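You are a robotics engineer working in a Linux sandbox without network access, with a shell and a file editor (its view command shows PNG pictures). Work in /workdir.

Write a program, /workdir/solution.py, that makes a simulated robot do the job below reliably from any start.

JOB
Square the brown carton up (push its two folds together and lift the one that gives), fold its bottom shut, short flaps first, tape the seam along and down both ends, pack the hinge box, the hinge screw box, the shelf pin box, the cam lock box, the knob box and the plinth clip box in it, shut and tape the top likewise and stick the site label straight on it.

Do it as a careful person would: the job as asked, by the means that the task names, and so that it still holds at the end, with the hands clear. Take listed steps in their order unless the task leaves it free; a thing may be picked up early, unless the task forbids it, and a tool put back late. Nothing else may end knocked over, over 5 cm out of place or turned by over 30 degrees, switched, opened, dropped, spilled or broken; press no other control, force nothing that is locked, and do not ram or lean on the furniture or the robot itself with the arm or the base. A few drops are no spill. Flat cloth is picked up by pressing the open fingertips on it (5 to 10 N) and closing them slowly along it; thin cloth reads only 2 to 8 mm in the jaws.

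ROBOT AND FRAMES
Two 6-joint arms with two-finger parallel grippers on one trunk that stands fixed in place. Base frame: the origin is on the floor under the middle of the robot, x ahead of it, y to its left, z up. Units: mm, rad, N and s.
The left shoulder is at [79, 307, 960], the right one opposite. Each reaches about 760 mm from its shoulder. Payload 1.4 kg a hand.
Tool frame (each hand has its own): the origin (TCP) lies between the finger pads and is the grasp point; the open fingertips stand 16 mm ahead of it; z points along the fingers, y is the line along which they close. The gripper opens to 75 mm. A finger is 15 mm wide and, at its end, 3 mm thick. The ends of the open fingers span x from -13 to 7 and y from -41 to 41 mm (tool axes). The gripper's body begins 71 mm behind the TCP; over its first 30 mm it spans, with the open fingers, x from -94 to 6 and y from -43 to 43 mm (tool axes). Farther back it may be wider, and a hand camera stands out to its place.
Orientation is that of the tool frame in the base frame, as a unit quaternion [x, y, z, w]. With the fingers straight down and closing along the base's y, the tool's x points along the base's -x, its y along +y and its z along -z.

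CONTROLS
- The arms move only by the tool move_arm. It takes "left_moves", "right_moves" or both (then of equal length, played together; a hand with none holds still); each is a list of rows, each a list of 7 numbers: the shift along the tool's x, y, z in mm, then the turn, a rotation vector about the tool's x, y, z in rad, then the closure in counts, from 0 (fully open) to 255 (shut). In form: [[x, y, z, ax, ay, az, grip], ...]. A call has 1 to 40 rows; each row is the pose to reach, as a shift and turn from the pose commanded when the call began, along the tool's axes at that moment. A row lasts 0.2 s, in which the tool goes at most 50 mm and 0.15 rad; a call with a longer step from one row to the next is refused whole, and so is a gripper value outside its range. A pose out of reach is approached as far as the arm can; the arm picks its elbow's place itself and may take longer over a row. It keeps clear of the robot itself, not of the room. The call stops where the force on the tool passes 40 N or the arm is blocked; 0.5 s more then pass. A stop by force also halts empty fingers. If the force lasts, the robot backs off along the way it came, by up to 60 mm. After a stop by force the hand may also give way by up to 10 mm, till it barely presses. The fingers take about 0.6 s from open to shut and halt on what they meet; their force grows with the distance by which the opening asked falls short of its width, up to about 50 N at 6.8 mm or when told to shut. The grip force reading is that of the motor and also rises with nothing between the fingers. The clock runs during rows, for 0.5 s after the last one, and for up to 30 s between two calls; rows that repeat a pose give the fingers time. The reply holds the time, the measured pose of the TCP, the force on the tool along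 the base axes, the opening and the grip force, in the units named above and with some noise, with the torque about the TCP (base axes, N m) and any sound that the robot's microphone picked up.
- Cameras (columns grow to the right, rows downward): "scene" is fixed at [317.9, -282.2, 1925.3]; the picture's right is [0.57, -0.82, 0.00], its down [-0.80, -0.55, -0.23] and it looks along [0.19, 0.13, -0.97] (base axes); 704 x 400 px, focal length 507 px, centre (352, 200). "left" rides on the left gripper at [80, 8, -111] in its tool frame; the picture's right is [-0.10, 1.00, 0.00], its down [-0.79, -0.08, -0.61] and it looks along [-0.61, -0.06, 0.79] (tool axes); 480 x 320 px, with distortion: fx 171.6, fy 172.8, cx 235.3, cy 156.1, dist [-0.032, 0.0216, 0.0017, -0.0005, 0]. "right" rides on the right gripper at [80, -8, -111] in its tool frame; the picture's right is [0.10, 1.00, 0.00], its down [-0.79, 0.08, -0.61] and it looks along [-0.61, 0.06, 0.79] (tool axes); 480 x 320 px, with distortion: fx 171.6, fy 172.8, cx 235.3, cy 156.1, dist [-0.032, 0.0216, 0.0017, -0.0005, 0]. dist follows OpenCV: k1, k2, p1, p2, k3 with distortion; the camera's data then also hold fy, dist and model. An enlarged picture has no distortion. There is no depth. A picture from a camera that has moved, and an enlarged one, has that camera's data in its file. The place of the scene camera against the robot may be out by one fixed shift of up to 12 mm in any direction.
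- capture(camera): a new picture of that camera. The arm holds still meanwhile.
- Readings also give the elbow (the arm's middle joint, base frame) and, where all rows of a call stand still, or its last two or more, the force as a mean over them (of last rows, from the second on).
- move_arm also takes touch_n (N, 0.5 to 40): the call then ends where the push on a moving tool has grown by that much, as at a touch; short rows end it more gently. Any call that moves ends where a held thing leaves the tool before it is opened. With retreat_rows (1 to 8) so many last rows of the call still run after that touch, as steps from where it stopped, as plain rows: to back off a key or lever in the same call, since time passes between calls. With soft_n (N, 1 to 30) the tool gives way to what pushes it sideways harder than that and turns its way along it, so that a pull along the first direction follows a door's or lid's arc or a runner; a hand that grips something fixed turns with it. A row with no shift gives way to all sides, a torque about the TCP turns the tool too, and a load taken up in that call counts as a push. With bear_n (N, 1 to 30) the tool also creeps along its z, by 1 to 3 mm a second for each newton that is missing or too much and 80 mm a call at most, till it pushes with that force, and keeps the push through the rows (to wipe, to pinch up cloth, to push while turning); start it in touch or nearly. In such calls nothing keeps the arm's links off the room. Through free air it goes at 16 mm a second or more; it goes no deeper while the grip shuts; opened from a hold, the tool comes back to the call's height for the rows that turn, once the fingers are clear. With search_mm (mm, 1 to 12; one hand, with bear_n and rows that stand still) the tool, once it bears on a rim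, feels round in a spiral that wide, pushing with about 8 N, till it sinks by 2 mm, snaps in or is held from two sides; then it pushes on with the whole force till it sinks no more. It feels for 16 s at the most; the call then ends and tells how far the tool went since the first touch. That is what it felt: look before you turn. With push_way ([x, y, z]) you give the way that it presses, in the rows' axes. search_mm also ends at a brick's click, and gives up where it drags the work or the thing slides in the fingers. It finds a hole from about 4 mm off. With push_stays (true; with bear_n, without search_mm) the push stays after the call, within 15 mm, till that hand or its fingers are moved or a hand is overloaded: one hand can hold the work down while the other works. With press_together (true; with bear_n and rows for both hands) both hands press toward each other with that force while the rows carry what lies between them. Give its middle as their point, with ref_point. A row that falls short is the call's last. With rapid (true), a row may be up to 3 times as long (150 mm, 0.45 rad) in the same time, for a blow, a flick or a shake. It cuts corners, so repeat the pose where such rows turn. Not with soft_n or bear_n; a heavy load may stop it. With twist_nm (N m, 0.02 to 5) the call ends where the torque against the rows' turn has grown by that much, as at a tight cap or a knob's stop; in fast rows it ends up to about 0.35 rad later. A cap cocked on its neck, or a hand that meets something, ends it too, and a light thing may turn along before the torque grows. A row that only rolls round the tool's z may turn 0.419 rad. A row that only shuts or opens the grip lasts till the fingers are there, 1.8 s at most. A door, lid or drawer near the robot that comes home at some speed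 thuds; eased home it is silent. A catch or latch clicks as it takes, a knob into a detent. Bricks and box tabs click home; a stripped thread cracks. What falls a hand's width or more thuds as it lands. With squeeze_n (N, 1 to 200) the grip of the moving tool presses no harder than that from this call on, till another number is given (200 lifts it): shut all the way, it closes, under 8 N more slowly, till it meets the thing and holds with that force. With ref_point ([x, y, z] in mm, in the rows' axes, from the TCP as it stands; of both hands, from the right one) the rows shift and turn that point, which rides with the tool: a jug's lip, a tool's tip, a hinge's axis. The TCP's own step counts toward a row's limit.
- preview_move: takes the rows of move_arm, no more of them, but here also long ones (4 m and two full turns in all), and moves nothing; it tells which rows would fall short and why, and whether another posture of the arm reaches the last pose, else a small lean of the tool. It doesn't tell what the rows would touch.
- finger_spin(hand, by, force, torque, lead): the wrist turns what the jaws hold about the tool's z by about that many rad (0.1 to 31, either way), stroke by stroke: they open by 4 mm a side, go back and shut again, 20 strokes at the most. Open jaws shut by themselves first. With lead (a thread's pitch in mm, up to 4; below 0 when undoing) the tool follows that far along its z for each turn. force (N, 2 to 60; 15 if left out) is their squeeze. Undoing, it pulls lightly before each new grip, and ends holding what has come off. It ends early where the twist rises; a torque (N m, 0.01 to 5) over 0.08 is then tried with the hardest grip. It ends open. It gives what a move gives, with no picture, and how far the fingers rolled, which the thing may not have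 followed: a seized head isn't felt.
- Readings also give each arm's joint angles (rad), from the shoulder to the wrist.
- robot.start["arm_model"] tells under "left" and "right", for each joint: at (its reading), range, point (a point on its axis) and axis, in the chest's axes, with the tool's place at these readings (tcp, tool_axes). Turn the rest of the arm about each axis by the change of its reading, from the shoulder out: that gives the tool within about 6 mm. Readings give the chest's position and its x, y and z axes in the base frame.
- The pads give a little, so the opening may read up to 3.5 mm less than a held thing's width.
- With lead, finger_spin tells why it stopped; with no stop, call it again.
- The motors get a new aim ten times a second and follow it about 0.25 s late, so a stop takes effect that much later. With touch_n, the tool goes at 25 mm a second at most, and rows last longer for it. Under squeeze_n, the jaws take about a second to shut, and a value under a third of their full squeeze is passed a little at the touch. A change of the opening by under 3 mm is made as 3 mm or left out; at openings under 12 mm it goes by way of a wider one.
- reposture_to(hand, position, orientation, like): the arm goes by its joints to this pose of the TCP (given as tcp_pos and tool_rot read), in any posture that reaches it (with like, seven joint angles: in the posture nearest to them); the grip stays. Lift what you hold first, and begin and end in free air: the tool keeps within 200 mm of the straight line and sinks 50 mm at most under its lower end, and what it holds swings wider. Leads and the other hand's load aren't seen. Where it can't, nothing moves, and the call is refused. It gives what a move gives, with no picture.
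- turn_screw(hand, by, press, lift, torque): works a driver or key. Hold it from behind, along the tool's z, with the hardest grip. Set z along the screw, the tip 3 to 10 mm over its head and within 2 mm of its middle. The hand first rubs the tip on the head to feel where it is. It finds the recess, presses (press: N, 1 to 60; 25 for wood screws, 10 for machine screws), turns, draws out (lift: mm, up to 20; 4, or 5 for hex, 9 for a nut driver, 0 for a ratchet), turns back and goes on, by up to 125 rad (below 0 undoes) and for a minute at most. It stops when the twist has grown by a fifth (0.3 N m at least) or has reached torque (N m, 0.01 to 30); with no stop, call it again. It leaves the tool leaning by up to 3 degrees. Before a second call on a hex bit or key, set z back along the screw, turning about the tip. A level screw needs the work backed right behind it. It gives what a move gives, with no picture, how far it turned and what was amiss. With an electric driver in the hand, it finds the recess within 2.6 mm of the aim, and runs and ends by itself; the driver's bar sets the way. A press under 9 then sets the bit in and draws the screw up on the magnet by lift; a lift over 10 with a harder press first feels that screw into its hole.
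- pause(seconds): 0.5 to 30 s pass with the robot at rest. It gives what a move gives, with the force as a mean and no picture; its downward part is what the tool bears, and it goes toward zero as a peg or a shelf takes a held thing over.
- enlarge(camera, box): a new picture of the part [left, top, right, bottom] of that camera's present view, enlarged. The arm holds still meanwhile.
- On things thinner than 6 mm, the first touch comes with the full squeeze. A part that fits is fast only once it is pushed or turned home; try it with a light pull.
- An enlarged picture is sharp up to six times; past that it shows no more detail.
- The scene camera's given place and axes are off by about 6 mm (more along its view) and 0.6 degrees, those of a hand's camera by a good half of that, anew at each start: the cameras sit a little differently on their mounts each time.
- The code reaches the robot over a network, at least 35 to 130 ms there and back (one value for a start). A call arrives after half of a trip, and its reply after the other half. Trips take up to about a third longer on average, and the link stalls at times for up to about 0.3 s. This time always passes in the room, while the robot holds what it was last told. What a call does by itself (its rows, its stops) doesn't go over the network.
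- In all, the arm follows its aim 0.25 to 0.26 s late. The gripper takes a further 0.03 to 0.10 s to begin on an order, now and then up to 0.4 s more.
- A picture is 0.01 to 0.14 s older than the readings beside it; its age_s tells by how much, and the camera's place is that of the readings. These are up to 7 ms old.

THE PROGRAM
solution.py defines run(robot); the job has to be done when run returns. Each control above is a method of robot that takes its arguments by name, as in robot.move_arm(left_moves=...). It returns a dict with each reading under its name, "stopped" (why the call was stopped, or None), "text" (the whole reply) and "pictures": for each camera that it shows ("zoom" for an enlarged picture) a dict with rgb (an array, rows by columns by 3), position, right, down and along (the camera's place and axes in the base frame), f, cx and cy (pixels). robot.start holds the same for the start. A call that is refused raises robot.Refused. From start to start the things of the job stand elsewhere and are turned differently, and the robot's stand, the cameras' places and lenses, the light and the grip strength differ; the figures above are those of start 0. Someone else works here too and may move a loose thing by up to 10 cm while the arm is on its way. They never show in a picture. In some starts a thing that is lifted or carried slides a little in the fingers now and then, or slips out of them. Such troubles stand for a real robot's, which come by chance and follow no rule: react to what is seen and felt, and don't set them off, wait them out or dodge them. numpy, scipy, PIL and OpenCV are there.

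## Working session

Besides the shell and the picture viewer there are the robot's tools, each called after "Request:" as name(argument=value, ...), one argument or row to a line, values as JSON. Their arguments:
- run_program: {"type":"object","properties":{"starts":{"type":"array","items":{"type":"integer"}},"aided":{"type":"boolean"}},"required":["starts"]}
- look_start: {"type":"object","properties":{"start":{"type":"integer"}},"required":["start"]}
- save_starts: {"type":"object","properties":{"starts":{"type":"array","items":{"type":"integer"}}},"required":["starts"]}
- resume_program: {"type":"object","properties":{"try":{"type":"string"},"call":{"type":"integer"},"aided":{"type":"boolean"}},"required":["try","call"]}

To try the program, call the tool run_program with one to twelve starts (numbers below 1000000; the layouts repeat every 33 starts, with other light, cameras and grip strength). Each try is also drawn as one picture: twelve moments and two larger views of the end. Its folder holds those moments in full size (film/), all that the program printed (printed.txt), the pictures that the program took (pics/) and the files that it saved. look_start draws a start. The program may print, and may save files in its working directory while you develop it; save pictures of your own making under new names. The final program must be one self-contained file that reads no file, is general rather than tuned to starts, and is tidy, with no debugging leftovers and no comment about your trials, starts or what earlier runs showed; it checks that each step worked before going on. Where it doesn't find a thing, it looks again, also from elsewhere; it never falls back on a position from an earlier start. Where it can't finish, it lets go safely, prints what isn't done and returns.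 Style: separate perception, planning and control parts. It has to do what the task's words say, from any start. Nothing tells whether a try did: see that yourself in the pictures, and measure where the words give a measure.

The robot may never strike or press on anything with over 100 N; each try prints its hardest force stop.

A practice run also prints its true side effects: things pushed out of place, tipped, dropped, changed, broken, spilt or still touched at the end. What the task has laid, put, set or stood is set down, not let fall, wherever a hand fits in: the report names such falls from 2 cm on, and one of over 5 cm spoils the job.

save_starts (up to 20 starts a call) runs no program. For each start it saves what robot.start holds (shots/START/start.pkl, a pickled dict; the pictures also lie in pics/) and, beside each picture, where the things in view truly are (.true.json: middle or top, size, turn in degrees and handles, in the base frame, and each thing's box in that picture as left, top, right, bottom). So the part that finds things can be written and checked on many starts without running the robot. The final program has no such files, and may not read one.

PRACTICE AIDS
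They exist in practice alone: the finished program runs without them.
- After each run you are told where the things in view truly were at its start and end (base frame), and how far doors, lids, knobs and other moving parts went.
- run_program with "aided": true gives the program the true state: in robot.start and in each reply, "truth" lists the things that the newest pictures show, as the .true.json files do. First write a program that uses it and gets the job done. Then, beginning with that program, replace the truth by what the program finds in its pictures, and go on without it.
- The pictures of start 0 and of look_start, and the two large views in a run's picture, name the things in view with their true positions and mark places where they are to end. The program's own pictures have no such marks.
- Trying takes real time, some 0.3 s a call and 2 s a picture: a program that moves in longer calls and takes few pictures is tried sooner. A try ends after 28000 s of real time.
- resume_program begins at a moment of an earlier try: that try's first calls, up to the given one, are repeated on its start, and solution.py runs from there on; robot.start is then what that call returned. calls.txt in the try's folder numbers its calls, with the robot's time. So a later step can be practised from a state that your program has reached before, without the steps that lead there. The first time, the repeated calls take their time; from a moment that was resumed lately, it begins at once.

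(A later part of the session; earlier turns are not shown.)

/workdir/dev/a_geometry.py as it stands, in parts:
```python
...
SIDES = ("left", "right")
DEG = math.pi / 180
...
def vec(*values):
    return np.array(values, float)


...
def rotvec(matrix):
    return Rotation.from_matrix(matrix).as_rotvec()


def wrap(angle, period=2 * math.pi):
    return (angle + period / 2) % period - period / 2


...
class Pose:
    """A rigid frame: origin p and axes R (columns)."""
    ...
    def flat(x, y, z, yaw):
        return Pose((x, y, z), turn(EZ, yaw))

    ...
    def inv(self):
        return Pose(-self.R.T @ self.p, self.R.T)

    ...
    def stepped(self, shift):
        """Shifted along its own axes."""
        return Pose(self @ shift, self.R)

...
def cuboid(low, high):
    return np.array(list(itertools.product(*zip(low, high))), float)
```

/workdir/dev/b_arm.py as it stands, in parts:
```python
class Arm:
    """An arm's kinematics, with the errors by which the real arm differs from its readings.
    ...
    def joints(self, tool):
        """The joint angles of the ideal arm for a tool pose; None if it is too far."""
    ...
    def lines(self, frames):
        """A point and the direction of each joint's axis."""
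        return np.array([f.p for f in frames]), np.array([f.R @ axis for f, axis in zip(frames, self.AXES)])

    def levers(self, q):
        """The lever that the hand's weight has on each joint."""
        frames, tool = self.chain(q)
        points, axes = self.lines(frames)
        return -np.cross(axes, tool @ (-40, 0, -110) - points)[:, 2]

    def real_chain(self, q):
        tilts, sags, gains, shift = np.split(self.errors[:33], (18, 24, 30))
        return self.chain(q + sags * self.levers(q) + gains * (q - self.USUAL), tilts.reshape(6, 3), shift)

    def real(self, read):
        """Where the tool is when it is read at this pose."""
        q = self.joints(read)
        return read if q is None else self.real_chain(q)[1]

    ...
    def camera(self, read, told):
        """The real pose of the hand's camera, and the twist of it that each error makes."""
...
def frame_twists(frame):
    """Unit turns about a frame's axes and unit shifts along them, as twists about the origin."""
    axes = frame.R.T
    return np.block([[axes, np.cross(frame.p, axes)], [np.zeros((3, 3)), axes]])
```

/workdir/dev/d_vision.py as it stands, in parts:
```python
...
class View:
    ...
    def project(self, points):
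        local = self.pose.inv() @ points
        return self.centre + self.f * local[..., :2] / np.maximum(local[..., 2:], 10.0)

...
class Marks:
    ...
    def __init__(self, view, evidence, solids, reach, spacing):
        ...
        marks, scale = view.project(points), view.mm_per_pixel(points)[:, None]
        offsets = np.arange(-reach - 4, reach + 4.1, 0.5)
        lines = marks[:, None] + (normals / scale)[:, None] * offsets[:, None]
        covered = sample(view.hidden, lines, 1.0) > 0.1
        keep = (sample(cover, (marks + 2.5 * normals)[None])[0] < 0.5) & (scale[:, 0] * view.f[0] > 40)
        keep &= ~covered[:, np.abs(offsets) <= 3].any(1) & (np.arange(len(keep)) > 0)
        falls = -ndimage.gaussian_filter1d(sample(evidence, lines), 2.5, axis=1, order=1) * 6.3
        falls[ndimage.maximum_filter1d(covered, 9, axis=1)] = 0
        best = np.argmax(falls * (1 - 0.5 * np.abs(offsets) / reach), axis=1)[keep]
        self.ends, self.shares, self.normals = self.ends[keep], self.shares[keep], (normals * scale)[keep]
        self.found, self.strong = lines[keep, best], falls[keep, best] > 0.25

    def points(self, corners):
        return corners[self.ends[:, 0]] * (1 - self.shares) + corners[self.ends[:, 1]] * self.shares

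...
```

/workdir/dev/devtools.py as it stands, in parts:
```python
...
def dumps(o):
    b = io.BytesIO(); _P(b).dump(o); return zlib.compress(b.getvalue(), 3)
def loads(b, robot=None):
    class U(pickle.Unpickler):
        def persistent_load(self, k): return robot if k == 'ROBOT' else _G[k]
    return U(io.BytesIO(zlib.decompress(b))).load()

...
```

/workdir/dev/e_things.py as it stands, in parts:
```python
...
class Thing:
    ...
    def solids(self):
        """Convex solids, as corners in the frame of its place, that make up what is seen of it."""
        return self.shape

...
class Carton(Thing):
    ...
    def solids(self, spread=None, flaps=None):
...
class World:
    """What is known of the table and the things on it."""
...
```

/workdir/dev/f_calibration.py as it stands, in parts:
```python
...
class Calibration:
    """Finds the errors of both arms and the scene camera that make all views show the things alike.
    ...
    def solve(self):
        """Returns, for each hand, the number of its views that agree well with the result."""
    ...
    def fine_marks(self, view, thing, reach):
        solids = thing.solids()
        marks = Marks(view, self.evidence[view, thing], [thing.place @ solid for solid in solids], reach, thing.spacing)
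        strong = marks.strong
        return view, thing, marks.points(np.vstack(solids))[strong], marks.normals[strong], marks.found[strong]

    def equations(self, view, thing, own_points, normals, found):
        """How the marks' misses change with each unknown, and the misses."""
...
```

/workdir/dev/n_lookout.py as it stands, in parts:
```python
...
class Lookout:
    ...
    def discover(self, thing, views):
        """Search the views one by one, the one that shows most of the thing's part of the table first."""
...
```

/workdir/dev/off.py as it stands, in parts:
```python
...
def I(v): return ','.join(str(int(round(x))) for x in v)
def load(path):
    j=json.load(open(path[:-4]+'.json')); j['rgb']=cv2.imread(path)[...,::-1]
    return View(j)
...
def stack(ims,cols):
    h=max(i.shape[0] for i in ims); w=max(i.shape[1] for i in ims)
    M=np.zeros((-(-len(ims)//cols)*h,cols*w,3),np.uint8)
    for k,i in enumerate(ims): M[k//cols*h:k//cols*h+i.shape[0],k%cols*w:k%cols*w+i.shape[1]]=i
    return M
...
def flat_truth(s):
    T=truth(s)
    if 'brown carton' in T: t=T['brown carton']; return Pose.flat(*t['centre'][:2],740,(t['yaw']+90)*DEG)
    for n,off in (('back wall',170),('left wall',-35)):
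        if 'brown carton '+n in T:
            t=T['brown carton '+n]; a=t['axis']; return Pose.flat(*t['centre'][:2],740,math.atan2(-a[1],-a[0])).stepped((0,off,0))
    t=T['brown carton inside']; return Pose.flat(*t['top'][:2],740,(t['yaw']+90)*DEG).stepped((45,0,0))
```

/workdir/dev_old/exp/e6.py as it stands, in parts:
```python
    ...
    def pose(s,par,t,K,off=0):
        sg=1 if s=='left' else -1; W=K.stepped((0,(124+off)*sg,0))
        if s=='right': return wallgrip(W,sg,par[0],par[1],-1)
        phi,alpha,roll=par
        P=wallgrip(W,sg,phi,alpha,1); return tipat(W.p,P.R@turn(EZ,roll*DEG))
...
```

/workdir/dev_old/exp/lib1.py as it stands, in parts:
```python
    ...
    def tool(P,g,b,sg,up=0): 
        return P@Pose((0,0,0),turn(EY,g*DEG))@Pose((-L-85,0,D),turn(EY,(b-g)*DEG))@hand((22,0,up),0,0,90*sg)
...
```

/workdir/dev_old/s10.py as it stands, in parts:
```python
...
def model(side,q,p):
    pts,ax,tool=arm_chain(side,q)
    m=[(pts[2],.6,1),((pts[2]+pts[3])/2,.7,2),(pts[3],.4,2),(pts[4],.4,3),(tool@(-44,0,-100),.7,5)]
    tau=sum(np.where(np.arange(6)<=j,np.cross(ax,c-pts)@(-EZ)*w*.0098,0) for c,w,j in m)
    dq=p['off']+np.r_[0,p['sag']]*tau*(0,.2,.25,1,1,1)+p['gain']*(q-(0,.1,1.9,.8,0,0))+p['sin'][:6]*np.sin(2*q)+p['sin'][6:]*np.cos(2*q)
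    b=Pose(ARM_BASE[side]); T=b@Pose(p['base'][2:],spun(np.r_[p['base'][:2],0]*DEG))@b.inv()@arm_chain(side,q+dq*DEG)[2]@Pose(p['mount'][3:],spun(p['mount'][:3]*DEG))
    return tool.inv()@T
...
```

```bash
cd /workdir/dev; cat ../runs/051_start*/log.txt
cat >> off.py <<'E'
exec(compile(open('/workdir/dev/devtools.py').read(),'devtools','exec'))
if 'Job' not in globals():
    class Job: pass
def views(s,run='051'): return loads(open(f'/workdir/runs/{run}_start{s}/views.pkl','rb').read())
def overlay(v,things=(),scale=1.0,hid=True):
    im=v.rgb[...,::-1].copy()
    if hid: im[v.hidden>0.5]=(im[v.hidden>0.5]*0.7+np.array([70,0,70])).clip(0,255)
    for t in things:
        if t.place:
            for s in t.solids():
                p=v.project(t.place@s)
                if np.abs(p).max()<5000: cv2.polylines(im,[cv2.convexHull((p*8).round().astype(np.int32))],True,(0,255,0),1,cv2.LINE_AA,3)
    return cv2.resize(im,None,fx=scale,fy=scale,interpolation=cv2.INTER_AREA)
E
cat > t.py <<'E'
from off import *
ims=[]
for s in (0,4,6,7,9,11,18):
    job,V,T=views(s)
    print(s,[v.rgb.shape for v in V[3:5]],job.eyes.whites, [k for k in T if 'carton' not in k and 'box' not in k])
    ims+=[overlay(v,scale=0.55) for v in V[:4]]
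cv2.imwrite('/tmp/m.png',stack(ims,4))
for k in T:
    if 'carton' not in k and 'box' not in k: print(T[k])
E
python3 t.py
```

```text
x
x
x
x
x
x
x
0 [(400, 704, 3), (320, 480, 3)] {'scene': array([139. , 131. , 131.5]), 'left': array([145., 135., 130.]), 'right': array([163., 148., 142.])} ['site label', 'label feeder', 'red tape gun']
4 [(400, 704, 3), (320, 480, 3)] {'scene': array([170., 159., 147.]), 'left': array([187., 169., 153.]), 'right': array([165., 150., 140.])} ['site label', 'label feeder', 'red tape gun', 'leaflet']
6 [(400, 704, 3), (320, 480, 3)] {'scene': array([249., 237., 221.]), 'left': array([195., 175., 159.]), 'right': array([190., 180., 164.])} ['site label', 'label feeder', 'red tape gun']
7 [(400, 704, 3), (320, 480, 3)] {'scene': array([170., 167., 166.]), 'left': array([163., 161., 166.]), 'right': array([173., 156., 147.])} ['site label', 'label feeder', 'red tape gun', 'leaflet']
9 [(400, 704, 3), (320, 480, 3)] {'scene': array([181., 177., 176.]), 'left': array([146., 147., 145.]), 'right': array([158., 156., 152.])} ['site label', 'label feeder', 'red tape gun']
11 [(400, 704, 3), (320, 480, 3)] {'scene': array([135., 128., 121.]), 'left': array([152., 137., 126.]), 'right': array([139., 126., 114.])} ['site label', 'label feeder', 'red tape gun']
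18 [(400, 704, 3), (320, 480, 3)] {'scene': array([142., 143., 146.]), 'left': array([153., 146., 141.]), 'right': array([131., 134., 136.])} ['site label', 'label feeder', 'red tape gun', 'leaflet']
{'name': 'site label', 'centre': [550.0, 93.0, 815.0], 'size': [76.0, 114.0, 0.0], 'yaw': -85.0, 'tilt': 0, 'foot_top_z': [814.0, 816.0]}
{'name': 'label feeder', 'centre': [576.0, 95.0, 777.0], 'size': [120.0, 118.0, 75.0], 'yaw': -85.0, 'tilt': 0, 'foot_top_z': [740.0, 815.0]}
{'name': 'red tape gun', 'centre': [446.0, -589.0, 769.0], 'size': [307.0, 125.0, 58.0], 'yaw': 14.0, 'tilt': 0, 'foot_top_z': [740.0, 798.0], 'handles': [[359.0, -629.0, 769.0]]}
{'name': 'leaflet', 'centre': [690.0, -214.0, 873.0], 'size': [420.0, 193.0, 265.0], 'yaw': -73.0, 'tilt': 0, 'foot_top_z': [740.0, 1005.0]}
```

View /tmp/m.png

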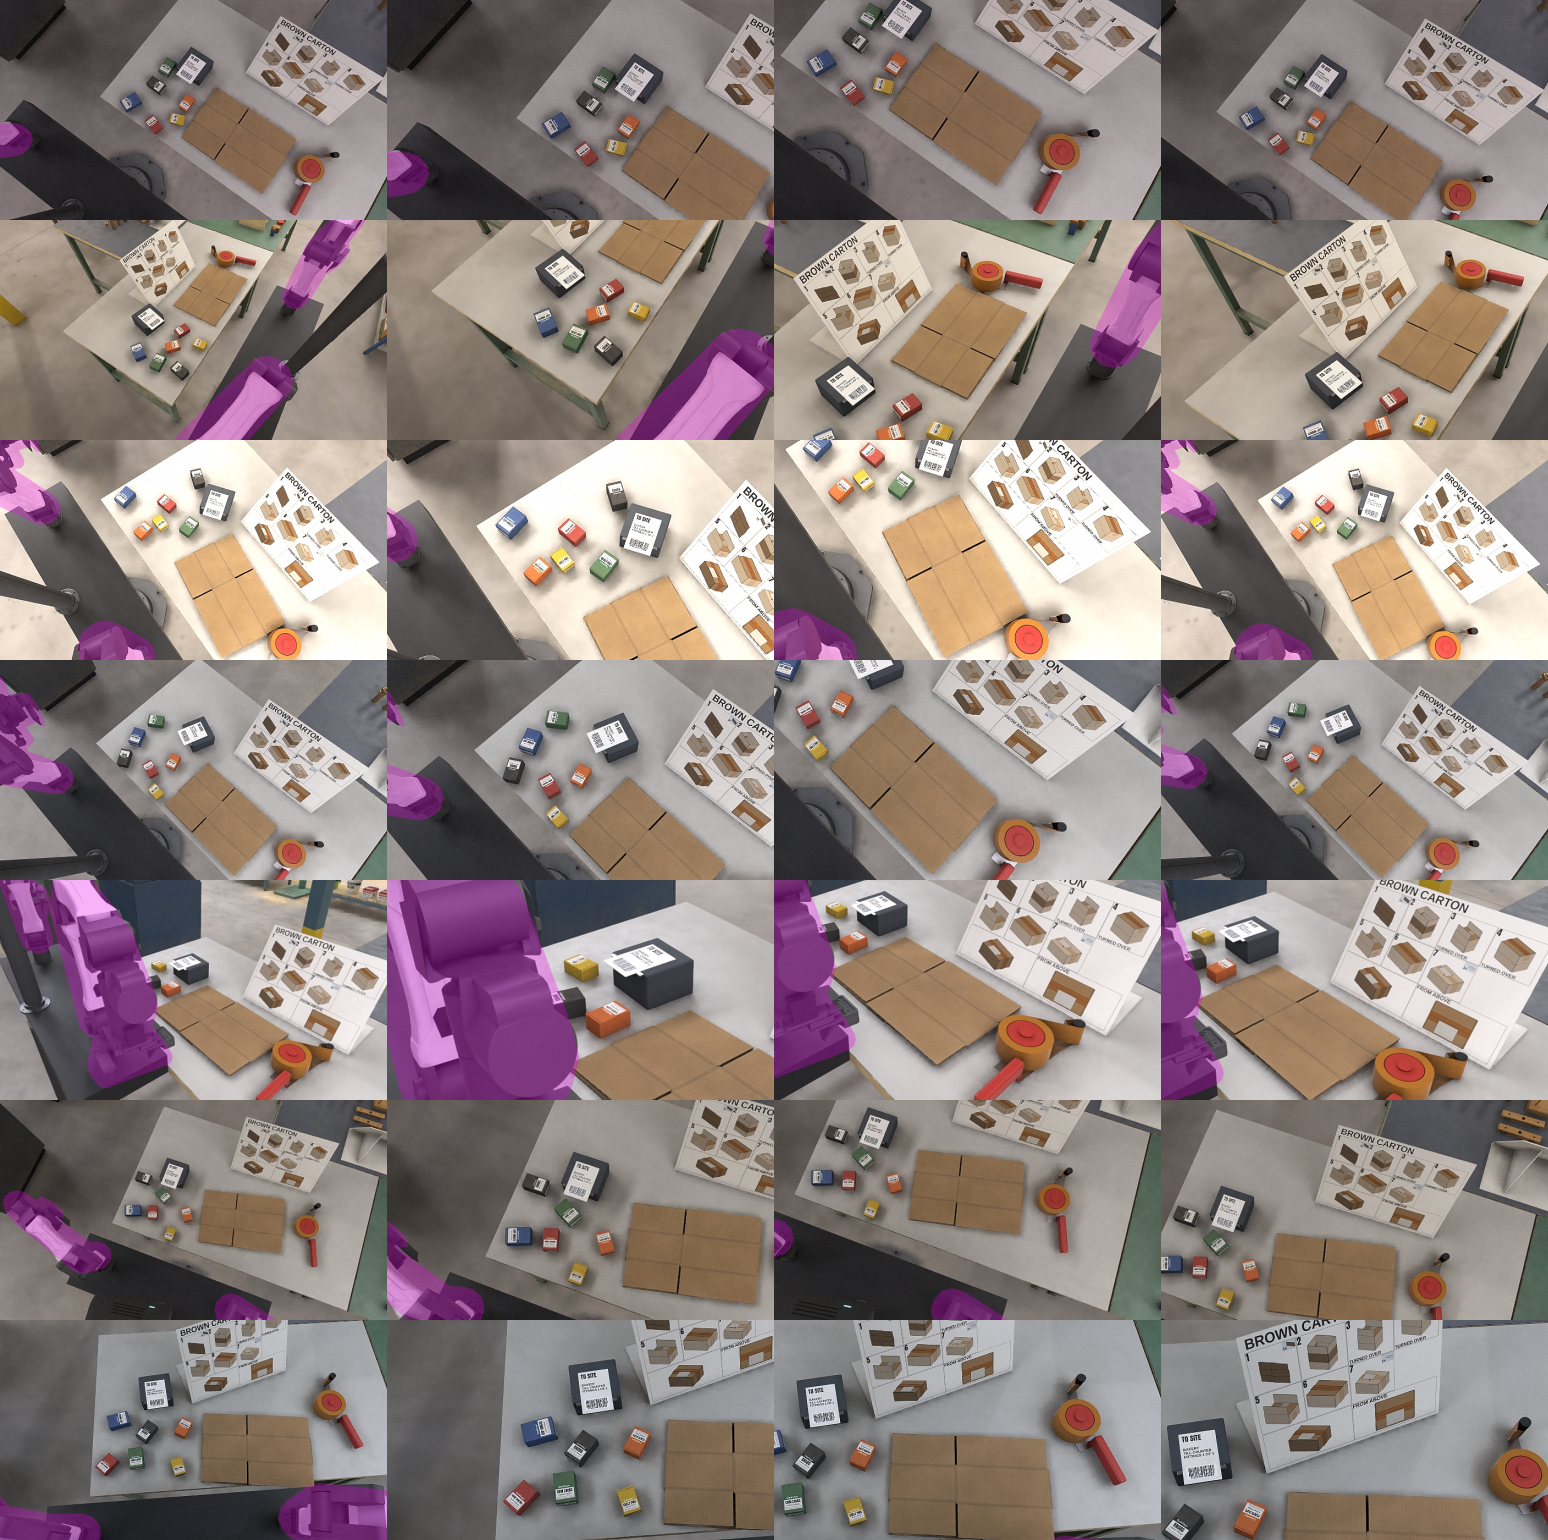

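```bash
cd /workdir/dev; cat > t.py <<'E'
from off import *
def err(t,T,s):
    if t.name=='carton': P=flat_truth(s).stepped((0,-85,0))
    else:
        n={'tape gun':'red tape gun','instruction card':'leaflet'}.get(t.name,t.name)
        if n not in T: return '?'+I(t.place.p)+f' {t.place.yaw/DEG:.0f}'
        P=Pose.flat(*T[n]['centre'][:2],740,(T[n]['yaw']+(90 if n in('site label','leaflet') else 0))*DEG)
    d=(P.inv()@t.place).p if not isinstance(t,Box) else t.place.p-P.p
    return f'{d[0]:.1f},{d[1]:.1f},{wrap(t.place.yaw-P.yaw,math.pi)/DEG:.1f}°'
if __name__=='__main__':
  for s in map(int,sys.argv[1:]):
    job,V,T=views(s); w=job.world=job.eyes.world=World(); V=V[1:]; t0=time.time()
    L=[t for t in (w.carton,*w.boxes[1:]) if job.eyes.discover(t,V)]
    print(s,f'disc {time.time()-t0:.1f}s',*[t.name[:7]+' '+err(t,T,s) for t in L],sep=' | '); t0=time.time()
    c=Calibration({k:h.arm for k,h in job.rig.hands.items()},V,L,740.); r=c.solve()
    print(f'  cal {time.time()-t0:.1f}s',r,f'{c.height:.1f}',*[err(t,T,s) for t in L],sep=' | ')
    job.eyes.drift,w.height=c.drift,c.height
    open(f'/tmp/cal{s}.pkl','wb').write(dumps((job,V,T)))
    cv2.imwrite('/tmp/m.png',stack([overlay(v,L,0.8) for v in V[3:]],4))
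E
timeout 500 python3 t.py 7
```

```text
7 | disc 1.2s | carton 7.3,-6.9,-0.7° | hinge b 5.4,1.8,-89.5° | cam loc 7.1,2.2,-89.0° | plinth  7.9,-0.7,-89.8° | hinge s 4.7,-1.6,-88.5° | shelf p 4.5,-2.4,89.0°
  cal 4.4s | {'left': np.int64(8), 'right': np.int64(8)} | 740.2 | -1.9,-2.6,-1.3° | 4.1,2.9,89.7° | 6.4,1.7,89.3° | 3.4,-1.0,-90.0° | 2.4,-0.3,-89.9° | 0.8,-0.6,89.4°
```

View /tmp/m.png

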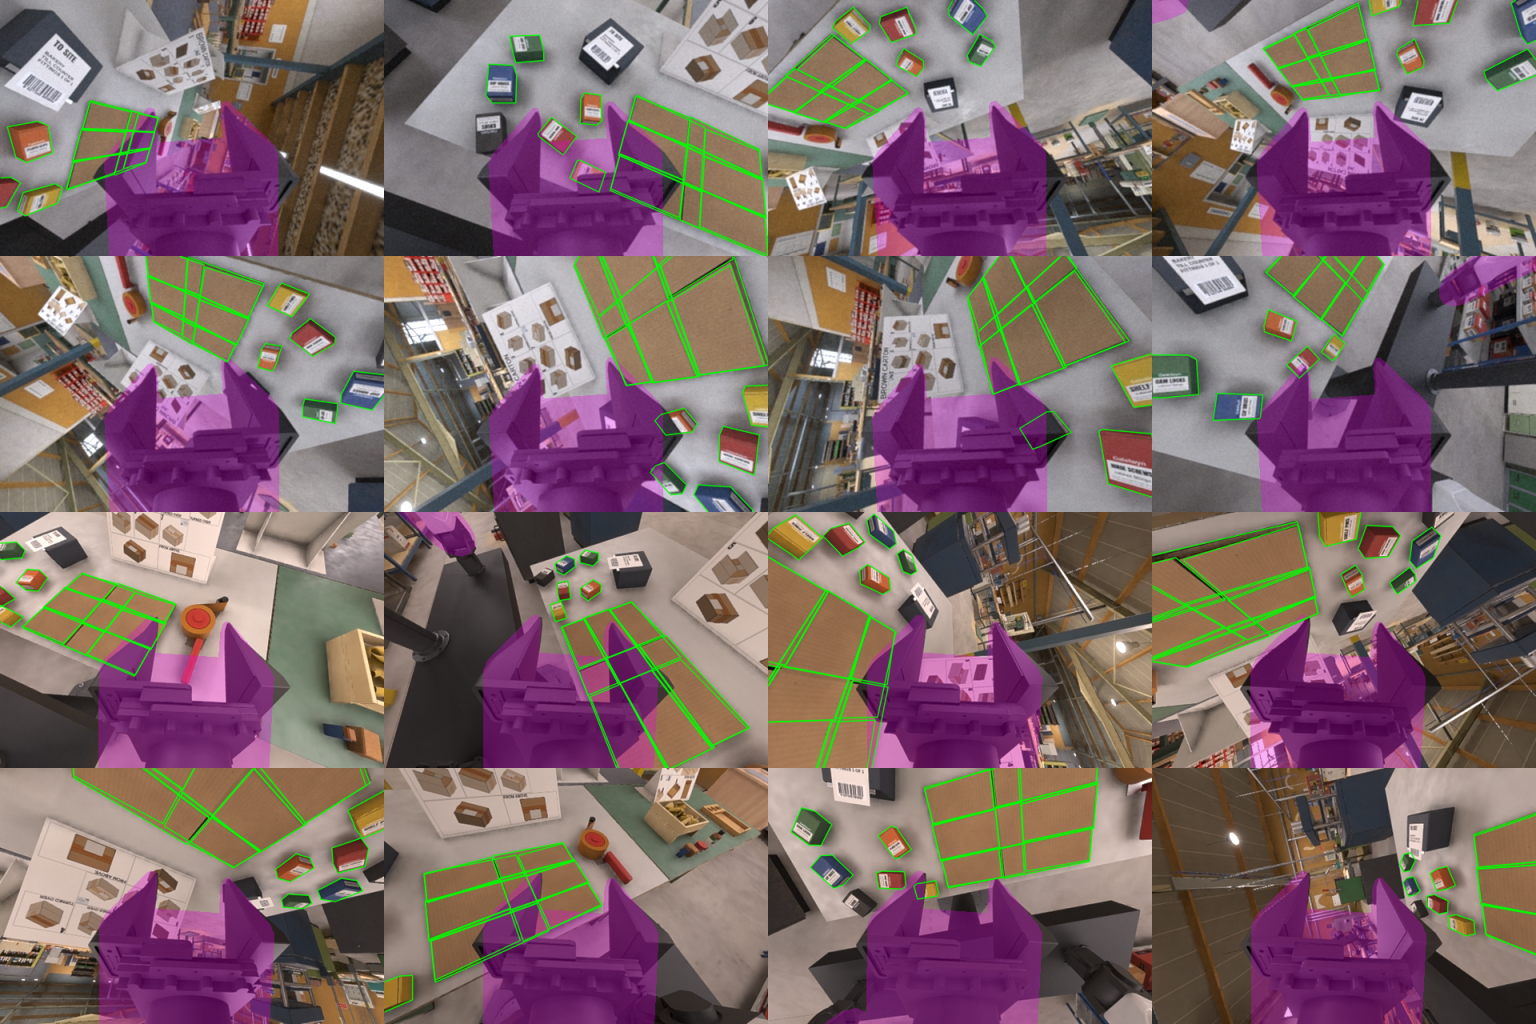

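```bash
cd /workdir/dev; sed -i "s/90 if n in('site label','leaflet') else 0/0 if n=='red tape gun' else 90/" t.py; (timeout 500 python3 t.py 0 4 6 & timeout 500 python3 t.py 11 18 9; wait) | sed 's/np.int64//g'
```

```text
11 | disc 1.1s | carton -18.5,-14.6,0.5° | hinge b -23.7,-21.3,1.3° | cam loc -21.3,-18.6,1.1° | plinth  -18.1,-19.3,1.3° | hinge s -20.4,-19.1,1.5° | shelf p -18.7,-21.0,0.5°
  cal 4.5s | {'left': (8), 'right': (8)} | 741.2 | -8.8,6.2,0.1° | -15.3,7.4,-0.6° | -12.0,6.8,1.4° | -10.5,4.0,1.4° | -14.0,6.3,0.6° | -12.8,3.6,0.4°
18 | disc 1.1s | carton -8.0,3.4,-0.4° | hinge b -6.4,8.8,0.1° | cam loc -6.5,6.8,0.1° | plinth  -6.6,5.1,0.4° | hinge s -7.6,7.7,-0.2° | shelf p -6.1,5.1,0.5°
  cal 4.6s | {'left': (8), 'right': (8)} | 739.8 | 3.6,5.3,0.4° | -2.2,11.8,0.2° | -3.6,7.5,0.6° | 1.1,6.7,1.4° | -6.0,9.0,0.3° | -0.9,4.5,1.3°
9 | disc 1.7s | carton 7.7,11.9,0.2° | hinge b 294.2,222.4,-18.2° | cam loc -5.0,-13.7,1.9° | plinth  4.3,12.5,0.7° | hinge s -10.2,-9.4,-1.9° | shelf p 4.4,12.6,-4.9°
  cal 5.7s | {'left': (8), 'right': (8)} | 737.3 | -11.1,-8.2,-1.5° | 299.8,202.8,-17.0° | 3.0,-3.8,-1.9° | -3.6,-7.9,-1.5° | -3.8,-4.5,-1.3° | 3.0,-8.3,-5.0°
0 | disc 1.2s | carton 5.7,2.7,-0.5° | hinge b 8.7,2.7,0.5° | cam loc 9.2,1.7,0.8° | plinth  8.4,2.1,-0.3° | hinge s 8.0,2.6,-0.4° | shelf p 7.8,2.6,-0.2°
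  cal 5.7s | {'left': (8), 'right': (8)} | 738.0 | -4.3,-2.0,-0.9° | 1.6,1.7,-0.9° | 3.2,-1.2,0.5° | 0.2,-2.1,-0.7° | -0.4,0.1,-0.8° | -0.2,-1.6,-0.5°
4 | disc 1.1s | carton -1.4,3.1,0.2° | hinge b -4.9,6.9,-0.0° | cam loc -5.3,4.8,1.3° | plinth  -4.6,5.0,0.5° | hinge s -3.1,4.0,0.0° | shelf p -3.5,3.1,0.5°
  cal 5.5s | {'left': (8), 'right': (8)} | 736.0 | -3.6,-4.2,-1.0° | 7.4,-0.4,-0.9° | 5.9,0.3,-1.0° | 3.6,0.2,0.1° | 3.1,-2.1,-0.9° | 2.0,-0.7,-1.1°
6 | disc 0.8s | carton -4.7,-1.8,0.3° | hinge b -7.4,2.5,-0.5° | cam loc -5.8,1.2,0.1° | plinth  -7.1,1.7,0.4° | hinge s -6.2,2.6,-0.1° | shelf p -6.5,2.1,-0.4°
  cal 5.7s | {'left': (8), 'right': (8)} | 733.4 | 3.7,0.0,-0.4° | 7.7,7.4,-1.2° | 8.1,0.6,-0.3° | 6.4,4.0,-0.8° | 9.1,3.8,-1.7° | 7.6,3.0,-0.9°
```

```bash
cd /workdir/dev; cat > t2.py <<'E'
from off import *
np.set_printoptions(precision=1, suppress=True, linewidth=220)
def true_world(s,T):
    w=World(); w.carton.place=flat_truth(s).stepped((0,-85,0))
    for b in w.boxes: b.place=Pose.flat(*T[b.name]['centre'][:2],740,(T[b.name]['yaw']+90)*DEG)
    return w
if __name__=='__main__':
  Arm.ERROR_SPREAD[30:33]=6; Arm.ERROR_SPREAD[36:]=5
  for s in map(int,sys.argv[1:]):
    job,V,T=views(s); V=V[1:]; w=true_world(s,T); L=[w.carton,*w.boxes[1:]]
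    S=pickle.load(open(f'/workdir/shots/{s}/start.pkl','rb'))
    c=Calibration({k:h.arm for k,h in job.rig.hands.items()},V,L,740.)
    for t in L: c.spread[c.slots[t]]=(0.1,0.1,0.01) if t is not w.carton else (3,3,.01)
    c.spread[c.slots['height']]=0.01
    r=c.solve()
    m=np.concatenate([c.equations(*c.fine_marks(v,t,3))[1] for v,t in c.evidence])
    out=[f'{s} chest {S["chest position"]} {S["chest axes"][0]} mad {np.median(np.abs(m)):.2f} bias {np.median(m):.2f} carton {c.values[c.slots[w.carton]]*(1,1,57)} scene {c.values[c.slots["scene"]]*np.repeat((57,1),3)}']
    for k in SIDES:
        e=c.values[c.slots[k]]; out.append(f'   base {e[30:33]} tilt0 {e[:3]/DEG} cam {e[33:36]/DEG} {e[36:]}')
    print('\n'.join(out))
    np.save(f'/tmp/err{s}.npy',[c.values[c.slots[k]] for k in SIDES])
    job.eyes.drift=c.drift; job.world=job.eyes.world=w
    open(f'/tmp/true{s}.pkl','wb').write(dumps((job,V,T)))
E
(timeout 500 python3 t2.py 0 4 6 7 & timeout 500 python3 t2.py 11 18 9; wait)
python3 -c "
from off import *
np.set_printoptions(precision=2, suppress=True, linewidth=220)
E=np.vstack([np.load(f'/tmp/err{s}.npy') for s in (0,4,6,7,9,11,18)])
for n,sl,k in (('tilts',slice(0,18),57.3),('sag',slice(18,24),57.3*300),('gain',slice(24,30),57.3),('base',slice(30,33),1),('camR',slice(33,36),57.3),('cam',slice(36,39),1)): print(n,'mean',E[:,sl].mean(0)*k,'\n    sd',E[:,sl].std(0)*k)
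"
```

```text
11 chest [-0.1, 0.1, 960.1] [1.0, -0.0002, 0.0] mad 0.00 bias 0.00 carton [-2.1 -1.3 -0.7] scene [ 0.7 -0.1 -1.1 13.3  4.6  0.1]
   base [15.1 -5.7 -5.7] tilt0 [-0.  -0.7 -0.1] cam [-0.1 -0.4  0.2] [2.7 1.7 2.6]
   base [4.5 5.5 0.2] tilt0 [ 0.1 -1.  -0. ] cam [-0.1  0.  -0.1] [-0.2  2.9  1.2]
18 chest [0.3, -0.0, 960.0] [1.0, -0.0002, 0.0] mad 0.00 bias 0.00 carton [-0.4 -0.1 -0.4] scene [-0.4 -0.2 -0.2  4.9  2.8 -8.2]
   base [ 9.7  0.2 -4.3] tilt0 [-0.3 -0.  -0. ] cam [-0.  -0.1 -0. ] [ 2.2  2.6 -1.2]
   base [-6.4 -0.7  4.7] tilt0 [-0.2 -1.  -0.6] cam [ 0.2 -0.2 -0. ] [-4.3  2.2 -2.1]
9 chest [0.1, 0.0, 960.0] [1.0, -0.0002, 0.0] mad 0.50 bias 0.00 carton [-0.2 -0.3 -0.1] scene [-0.1 -0.1 -0.2 -3.  -2.8 -6.9]
   base [-7.9 -0.2  1.6] tilt0 [-0.2  0.3 -0.4] cam [ 0.3 -0.  -0. ] [ 5.   4.2 -4.9]
   base [14.9 -1.5  1.5] tilt0 [-0.5  0.   0.3] cam [ 0.2  0.1 -0.1] [3.8 3.1 0.6]
0 chest [0.1, 0.0, 959.8] [1.0, -0.0002, 0.0] mad 0.00 bias 0.00 carton [-0.6  0.2 -0.2] scene [ 0.1  0.3  0.3 -0.5 -6.7  1.8]
   base [-4.6 -2.9 -0.7] tilt0 [ 0.2 -0.6 -0.7] cam [ 0.2 -0.1  0.1] [-5.7 -0.7  7.9]
   base [ 5.  -1.8 -0.3] tilt0 [ 0.1 -0.8 -0. ] cam [ 0.1 -0.3 -0.1] [ 3.   1.8 -6.2]
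4 chest [-0.0, 0.0, 960.1] [1.0, -0.0002, 0.0] mad 0.50 bias 0.00 carton [-2.  -2.2 -0.3] scene [-0.   0.  -0.7  8.9 -1.1 -1.1]
   base [-7.7 -0.5  2.5] tilt0 [-0.2 -0.1 -0.6] cam [-0.3 -0.6 -0. ] [ 5.1  2.9 -2.8]
   base [ 4.5 -5.3  1.5] tilt0 [ 0.4 -0.1  0.1] cam [ 0.2 -0.   0.1] [ 5.5 -2.3 -2.6]
6 chest [-0.1, 0.0, 960.0] [1.0, -0.0002, 0.0] mad 0.50 bias 0.00 carton [-0.7 -1.2  0.2] scene [  0.7   0.1  -0.2   8.3 -11.6 -11.4]
   base [-7.1 -0.3  4.6] tilt0 [ 0.3 -0.1 -0.7] cam [-0.3  0.  -0.1] [ 3.1  1.9 -2.3]
   base [-2.6 -3.2  1.5] tilt0 [-0.4 -0.4 -0.3] cam [ 0.2 -0.2  0. ] [0.8 3.2 0.9]
7 chest [0.0, 0.0, 959.9] [1.0, -0.0002, 0.0] mad 0.00 bias 0.00 carton [-1.2 -1.  -0.7] scene [  0.6   0.8  -0.3   8.5  -4.5 -14.9]
   base [-3.2  0.6  1.7] tilt0 [-0.2 -0.1 -0.4] cam [-0.1 -0.  -0.1] [ 2.6 -1.1  0.4]
   base [ 4.8 -0.5 -2.2] tilt0 [-0.1 -0.5 -1.2] cam [ 0.3 -0.  -0.1] [ 0.1 -3.2 -4.4]
tilts mean [-0.07 -0.38 -0.34 -0.12 -0.22 -0.1  -0.07  0.38  0.05  0.16 -0.23  0.11 -0.02  0.23  0.9  -0.16  0.01  0.07] 
    sd [0.26 0.38 0.39 0.17 0.3  0.1  0.11 0.28 0.13 0.12 1.75 0.1  0.16 0.31 1.18 2.51 0.14 0.1 ]
sag mean [ 0.    0.37 -0.04  0.64  0.4  -0.  ] 
    sd [0.   0.25 0.25 0.34 0.15 0.  ]
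gain mean [ 0.03  0.01 -0.04 -0.07 -0.14 -0.05] 
    sd [0.12 0.04 0.1  0.04 0.06 0.07]
base mean [ 1.35 -1.17  0.48] 
    sd [7.83 2.64 2.87]
camR mean [ 0.06 -0.13 -0.02] 
    sd [0.2  0.19 0.09]
cam mean [ 1.7   1.36 -0.91] 
    sd [3.21 2.19 3.46]
```

```bash
cd /workdir/dev; python3 - <<'E'
s=open('d_vision.py').read()
old=s[s.index("        best = np.argmax(falls * (1 - 0.5"):s.index("    def points(self, corners):")]
new='''        peaks = falls * (falls == ndimage.maximum_filter1d(falls, 5, axis=1))
        best = np.argmax(peaks * (1 - 0.5 * np.abs(offsets) / (reach + 2)), axis=1)[keep]
        crest = np.maximum(falls[keep] - 0.7 * falls[keep, best, None], 1e-9) * (np.abs(offsets - offsets[best, None]) < 3)
        self.ends, self.shares, self.normals = self.ends[keep], self.shares[keep], (normals * scale)[keep]
        self.found = np.sum(lines[keep] * crest[..., None], 1) / crest.sum(1, keepdims=True)
        self.strong = falls[keep, best] > 0.25

'''
open('d_vision.py','w').write(s.replace(old,new))
E
cat > t3.py <<'E'
from t2 import *
# gather linear systems with extra parameters
Arm.ERROR_SPREAD[30:33]=6; Arm.ERROR_SPREAD[36:]=5
for s in map(int,sys.argv[1:]):
    job,V,T=views(s); V=V[1:]; w=true_world(s,T); L=[w.carton,*w.boxes[1:]]
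    arms={k:h.arm for k,h in job.rig.hands.items()}
    c=Calibration(arms,V,L,740.)
    for t in L: c.spread[c.slots[t]]=(0.3,0.3,0.01) if t is not w.carton else (1,1,.01)
    for v in V[3:]: c.spread[c.slots[v]]*=5
    c.spread[c.slots['height']]=0.01
    c.solve()
    out={k:[] for k in SIDES}; M={t:[] for t in L}
    for v in V[3:]:
        A=[];b=[]
        for t in L:
            _,_,own,normals,found=c.fine_marks(v,t,3)
            points=t.place@own; local=v.pose.inv()@points; flat=normals*v.f/local[:,2:]
            ways=np.column_stack([flat,-np.sum(flat*local[:,:2],1)/local[:,2]])@v.pose.R.T
            px=v.project(points); miss=np.sum((px-found)*normals,1); M[t]+=list(zip(miss,np.linalg.norm(normals,axis=1)))
            wt=1/np.sqrt(1+miss**2)/2
            A.append(np.column_stack([-np.cross(points,ways),-ways,np.sum((px-v.centre)*normals,1),normals])*wt[:,None]); b.append(miss*wt)
        A=np.vstack(A);b=np.concatenate(b)
        a=arms[v.camera]; model,tw=a.camera(v.read,v.told); D=v.pose@model.inv()
        tot=np.concatenate([rotvec(D.R),D.p])+tw.T@a.errors
        q=a.joints(v.read); frames,tool=a.real_chain(q); parents=[Pose()]+frames[:-1]
        shifts=np.vstack([frame_twists(Pose(f.p,p.R))[3:] for f,p in zip(frames[1:],parents[1:])])
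        p_,ax=a.lines(frames); ab=np.hstack([ax,np.cross(p_,ax)])
        tw=np.vstack([tw,shifts,ab*np.tanh(a.levers(q)/10)[:,None]])
        J=np.hstack([A[:,:6]@tw.T,A[:,6:],]); out[v.camera].append((J,A[:,:6]@frame_twists(v.pose).T,A[:,:6]@tot-b))
    pickle.dump(out,open(f'/tmp/lin{s}.pkl','wb'))
    print(s,*[f'{t.name[:7]} {np.median(np.array(m)[:,0]):.2f}±{np.median(np.abs(np.array(m)[:,0])):.2f}' for t,m in M.items()])
E
(timeout 500 python3 t3.py 0 4 6 7 & timeout 500 python3 t3.py 11 18 9; wait)
cat > t4.py <<'E'
from off import *
np.set_printoptions(precision=2, suppress=True, linewidth=220)
D=[v for s in (0,4,6,7,9,11,18) for v in pickle.load(open(f'/tmp/lin{s}.pkl','rb')).values()]
sd=np.concatenate([Arm.ERROR_SPREAD,np.full(15,3.),np.full(6,.3*DEG),[0.01,1,1]]); n=len(sd); mu=np.zeros(n); ps=np.repeat((0.15*DEG,.5),3)
N=[]
for d in D:
    A=np.zeros((sum(len(x[2]) for x in d),n+48)); b=np.concatenate([x[2] for x in d]); r=0
    for k,(J,P,_) in enumerate(d): A[r:r+len(J),:n]=J; A[r:r+len(J),n+6*k:n+6*k+6]=P; r+=len(J)
    N.append((A.T@A,A.T@b))
free=np.zeros(n,bool); free[18:24]=True; free[54:]=True
for it in range(400):
    S=np.concatenate([sd,np.tile(ps,8)]); m=np.concatenate([mu,np.zeros(48)]); X=[];Vv=[]
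    for H,g in N:
        C=np.linalg.inv(H*np.outer(S,S)+np.eye(len(S))); X.append(m+S*(C@(S*(g-H@m)))); Vv.append(np.diag(C)*S*S)
    X=np.array(X);Vv=np.array(Vv); mu=X[:,:n].mean(0)*free
    sd=np.sqrt(((X[:,:n]-mu)**2+Vv[:,:n]).mean(0)); ps=np.sqrt((X[:,n:]**2+Vv[:,n:]).reshape(-1,6).mean(0))
for nm,sl,k in (('tilts',slice(0,18),57.3),('sag',slice(18,24),57.3*300),('gain',slice(24,30),57.3),('base',slice(30,33),1),('camR',slice(33,36),57.3),('cam',slice(36,39),1),('links',slice(39,54),1),('lash',slice(54,60),57.3),('f%',slice(60,61),100),('c',slice(61,63),1)): print(nm,'sd',sd[sl]*k, *(['mean',mu[sl]*k] if free[sl].any() else []))
print('play',ps*np.repeat((57.3,1),3))
E
python3 t4.py
```

```text
11 carton 0.02±0.61 hinge b 1.00±1.11 cam loc 1.08±1.20 plinth  0.89±0.98 hinge s 0.58±0.79 shelf p 0.47±0.78
18 carton -0.01±0.52 hinge b 0.97±1.08 cam loc 0.56±0.68 plinth  0.51±0.78 hinge s 0.85±0.95 shelf p 0.42±0.63
9 carton 0.07±0.78 hinge b 0.30±0.60 cam loc 0.50±0.74 plinth  0.56±0.96 hinge s 0.45±0.63 shelf p 1.43±1.45
0 carton -0.01±0.85 hinge b 0.48±0.61 cam loc 0.76±0.98 plinth  0.44±0.85 hinge s 0.44±0.54 shelf p 0.16±0.70
4 carton 0.05±0.69 hinge b 0.96±1.02 cam loc 0.73±0.83 plinth  0.54±0.96 hinge s 0.70±0.92 shelf p 0.33±0.54
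6 carton 0.06±0.70 hinge b 0.79±1.24 cam loc 0.87±1.02 plinth  0.33±0.67 hinge s 1.17±1.19 shelf p 0.88±1.05
7 carton 0.03±0.57 hinge b 0.85±0.92 cam loc 1.61±1.63 plinth  0.90±1.07 hinge s 0.46±0.64 shelf p 0.36±0.67
tilts sd [0.26 0.7  0.52 0.1  0.34 0.1  0.01 0.08 0.02 0.01 1.81 0.02 0.12 0.6  1.31 2.61 0.01 0.84]
sag sd [0.1  0.02 0.02 0.04 0.08 0.3 ] mean [ 0.    0.26 -0.11  1.1  -0.07  0.06]
gain sd [0.1  0.01 0.01 0.04 0.01 0.03]
base sd [8.43 3.33 1.87]
camR sd [0.21 0.21 0.2 ]
cam sd [3.78 2.32 2.6 ]
links sd [0.17 0.4  3.79 0.12 0.39 0.26 1.36 0.39 0.29 1.57 0.41 0.15 3.66 0.31 0.15]
lash sd [0.3  0.23 0.08 0.01 0.02 0.14] mean [0.   0.09 0.37 0.16 0.3  0.13]
f% sd [0.04] mean [0.]
c sd [0.24 0.02] mean [-0.2 -0.1]
play [0.09 0.01 0.08 0.45 0.66 1.16]
```

```bash
cd /workdir/dev; cat > t5.py <<'E'
from t2 import *
ims=[]; M={}
for s in (0,4,6,7,9,11,18):
    job,V,T=loads(open(f'/tmp/true{s}.pkl','rb').read())
    for k in SIDES:
        W=[v for v in V if v.camera==k]; a=job.rig.hands[k].arm; v=W[0]
        im=np.max([x.rgb for x in W],0)[...,::-1]; v.pose=a.camera(v.read,v.told)[0]; tool=a.real(v.read)
        for sg in (-1,1):
            c=v.project(tool@vec(0,sg*39,12)).round().astype(int); r=14; z=8
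            crop=cv2.resize(im[c[1]-r:c[1]+r,c[0]-r:c[0]+r],None,fx=z,fy=z,interpolation=cv2.INTER_CUBIC); crop=(255*(crop/255)**0.6).astype('u1')
            for p in cuboid((-7,sg*37.5,16),(7,sg*40.5,16)):
                cv2.circle(crop,tuple(((v.project(tool@p)-c+r+.5)*z).astype(int).tolist()),2,(0,0,255),-1)
            ims.append(crop)
    for v in V[3:]:
        pass
cv2.imwrite('/tmp/m.png',stack(ims,8))
E
python3 t5.py
```

```text
(no output)
```

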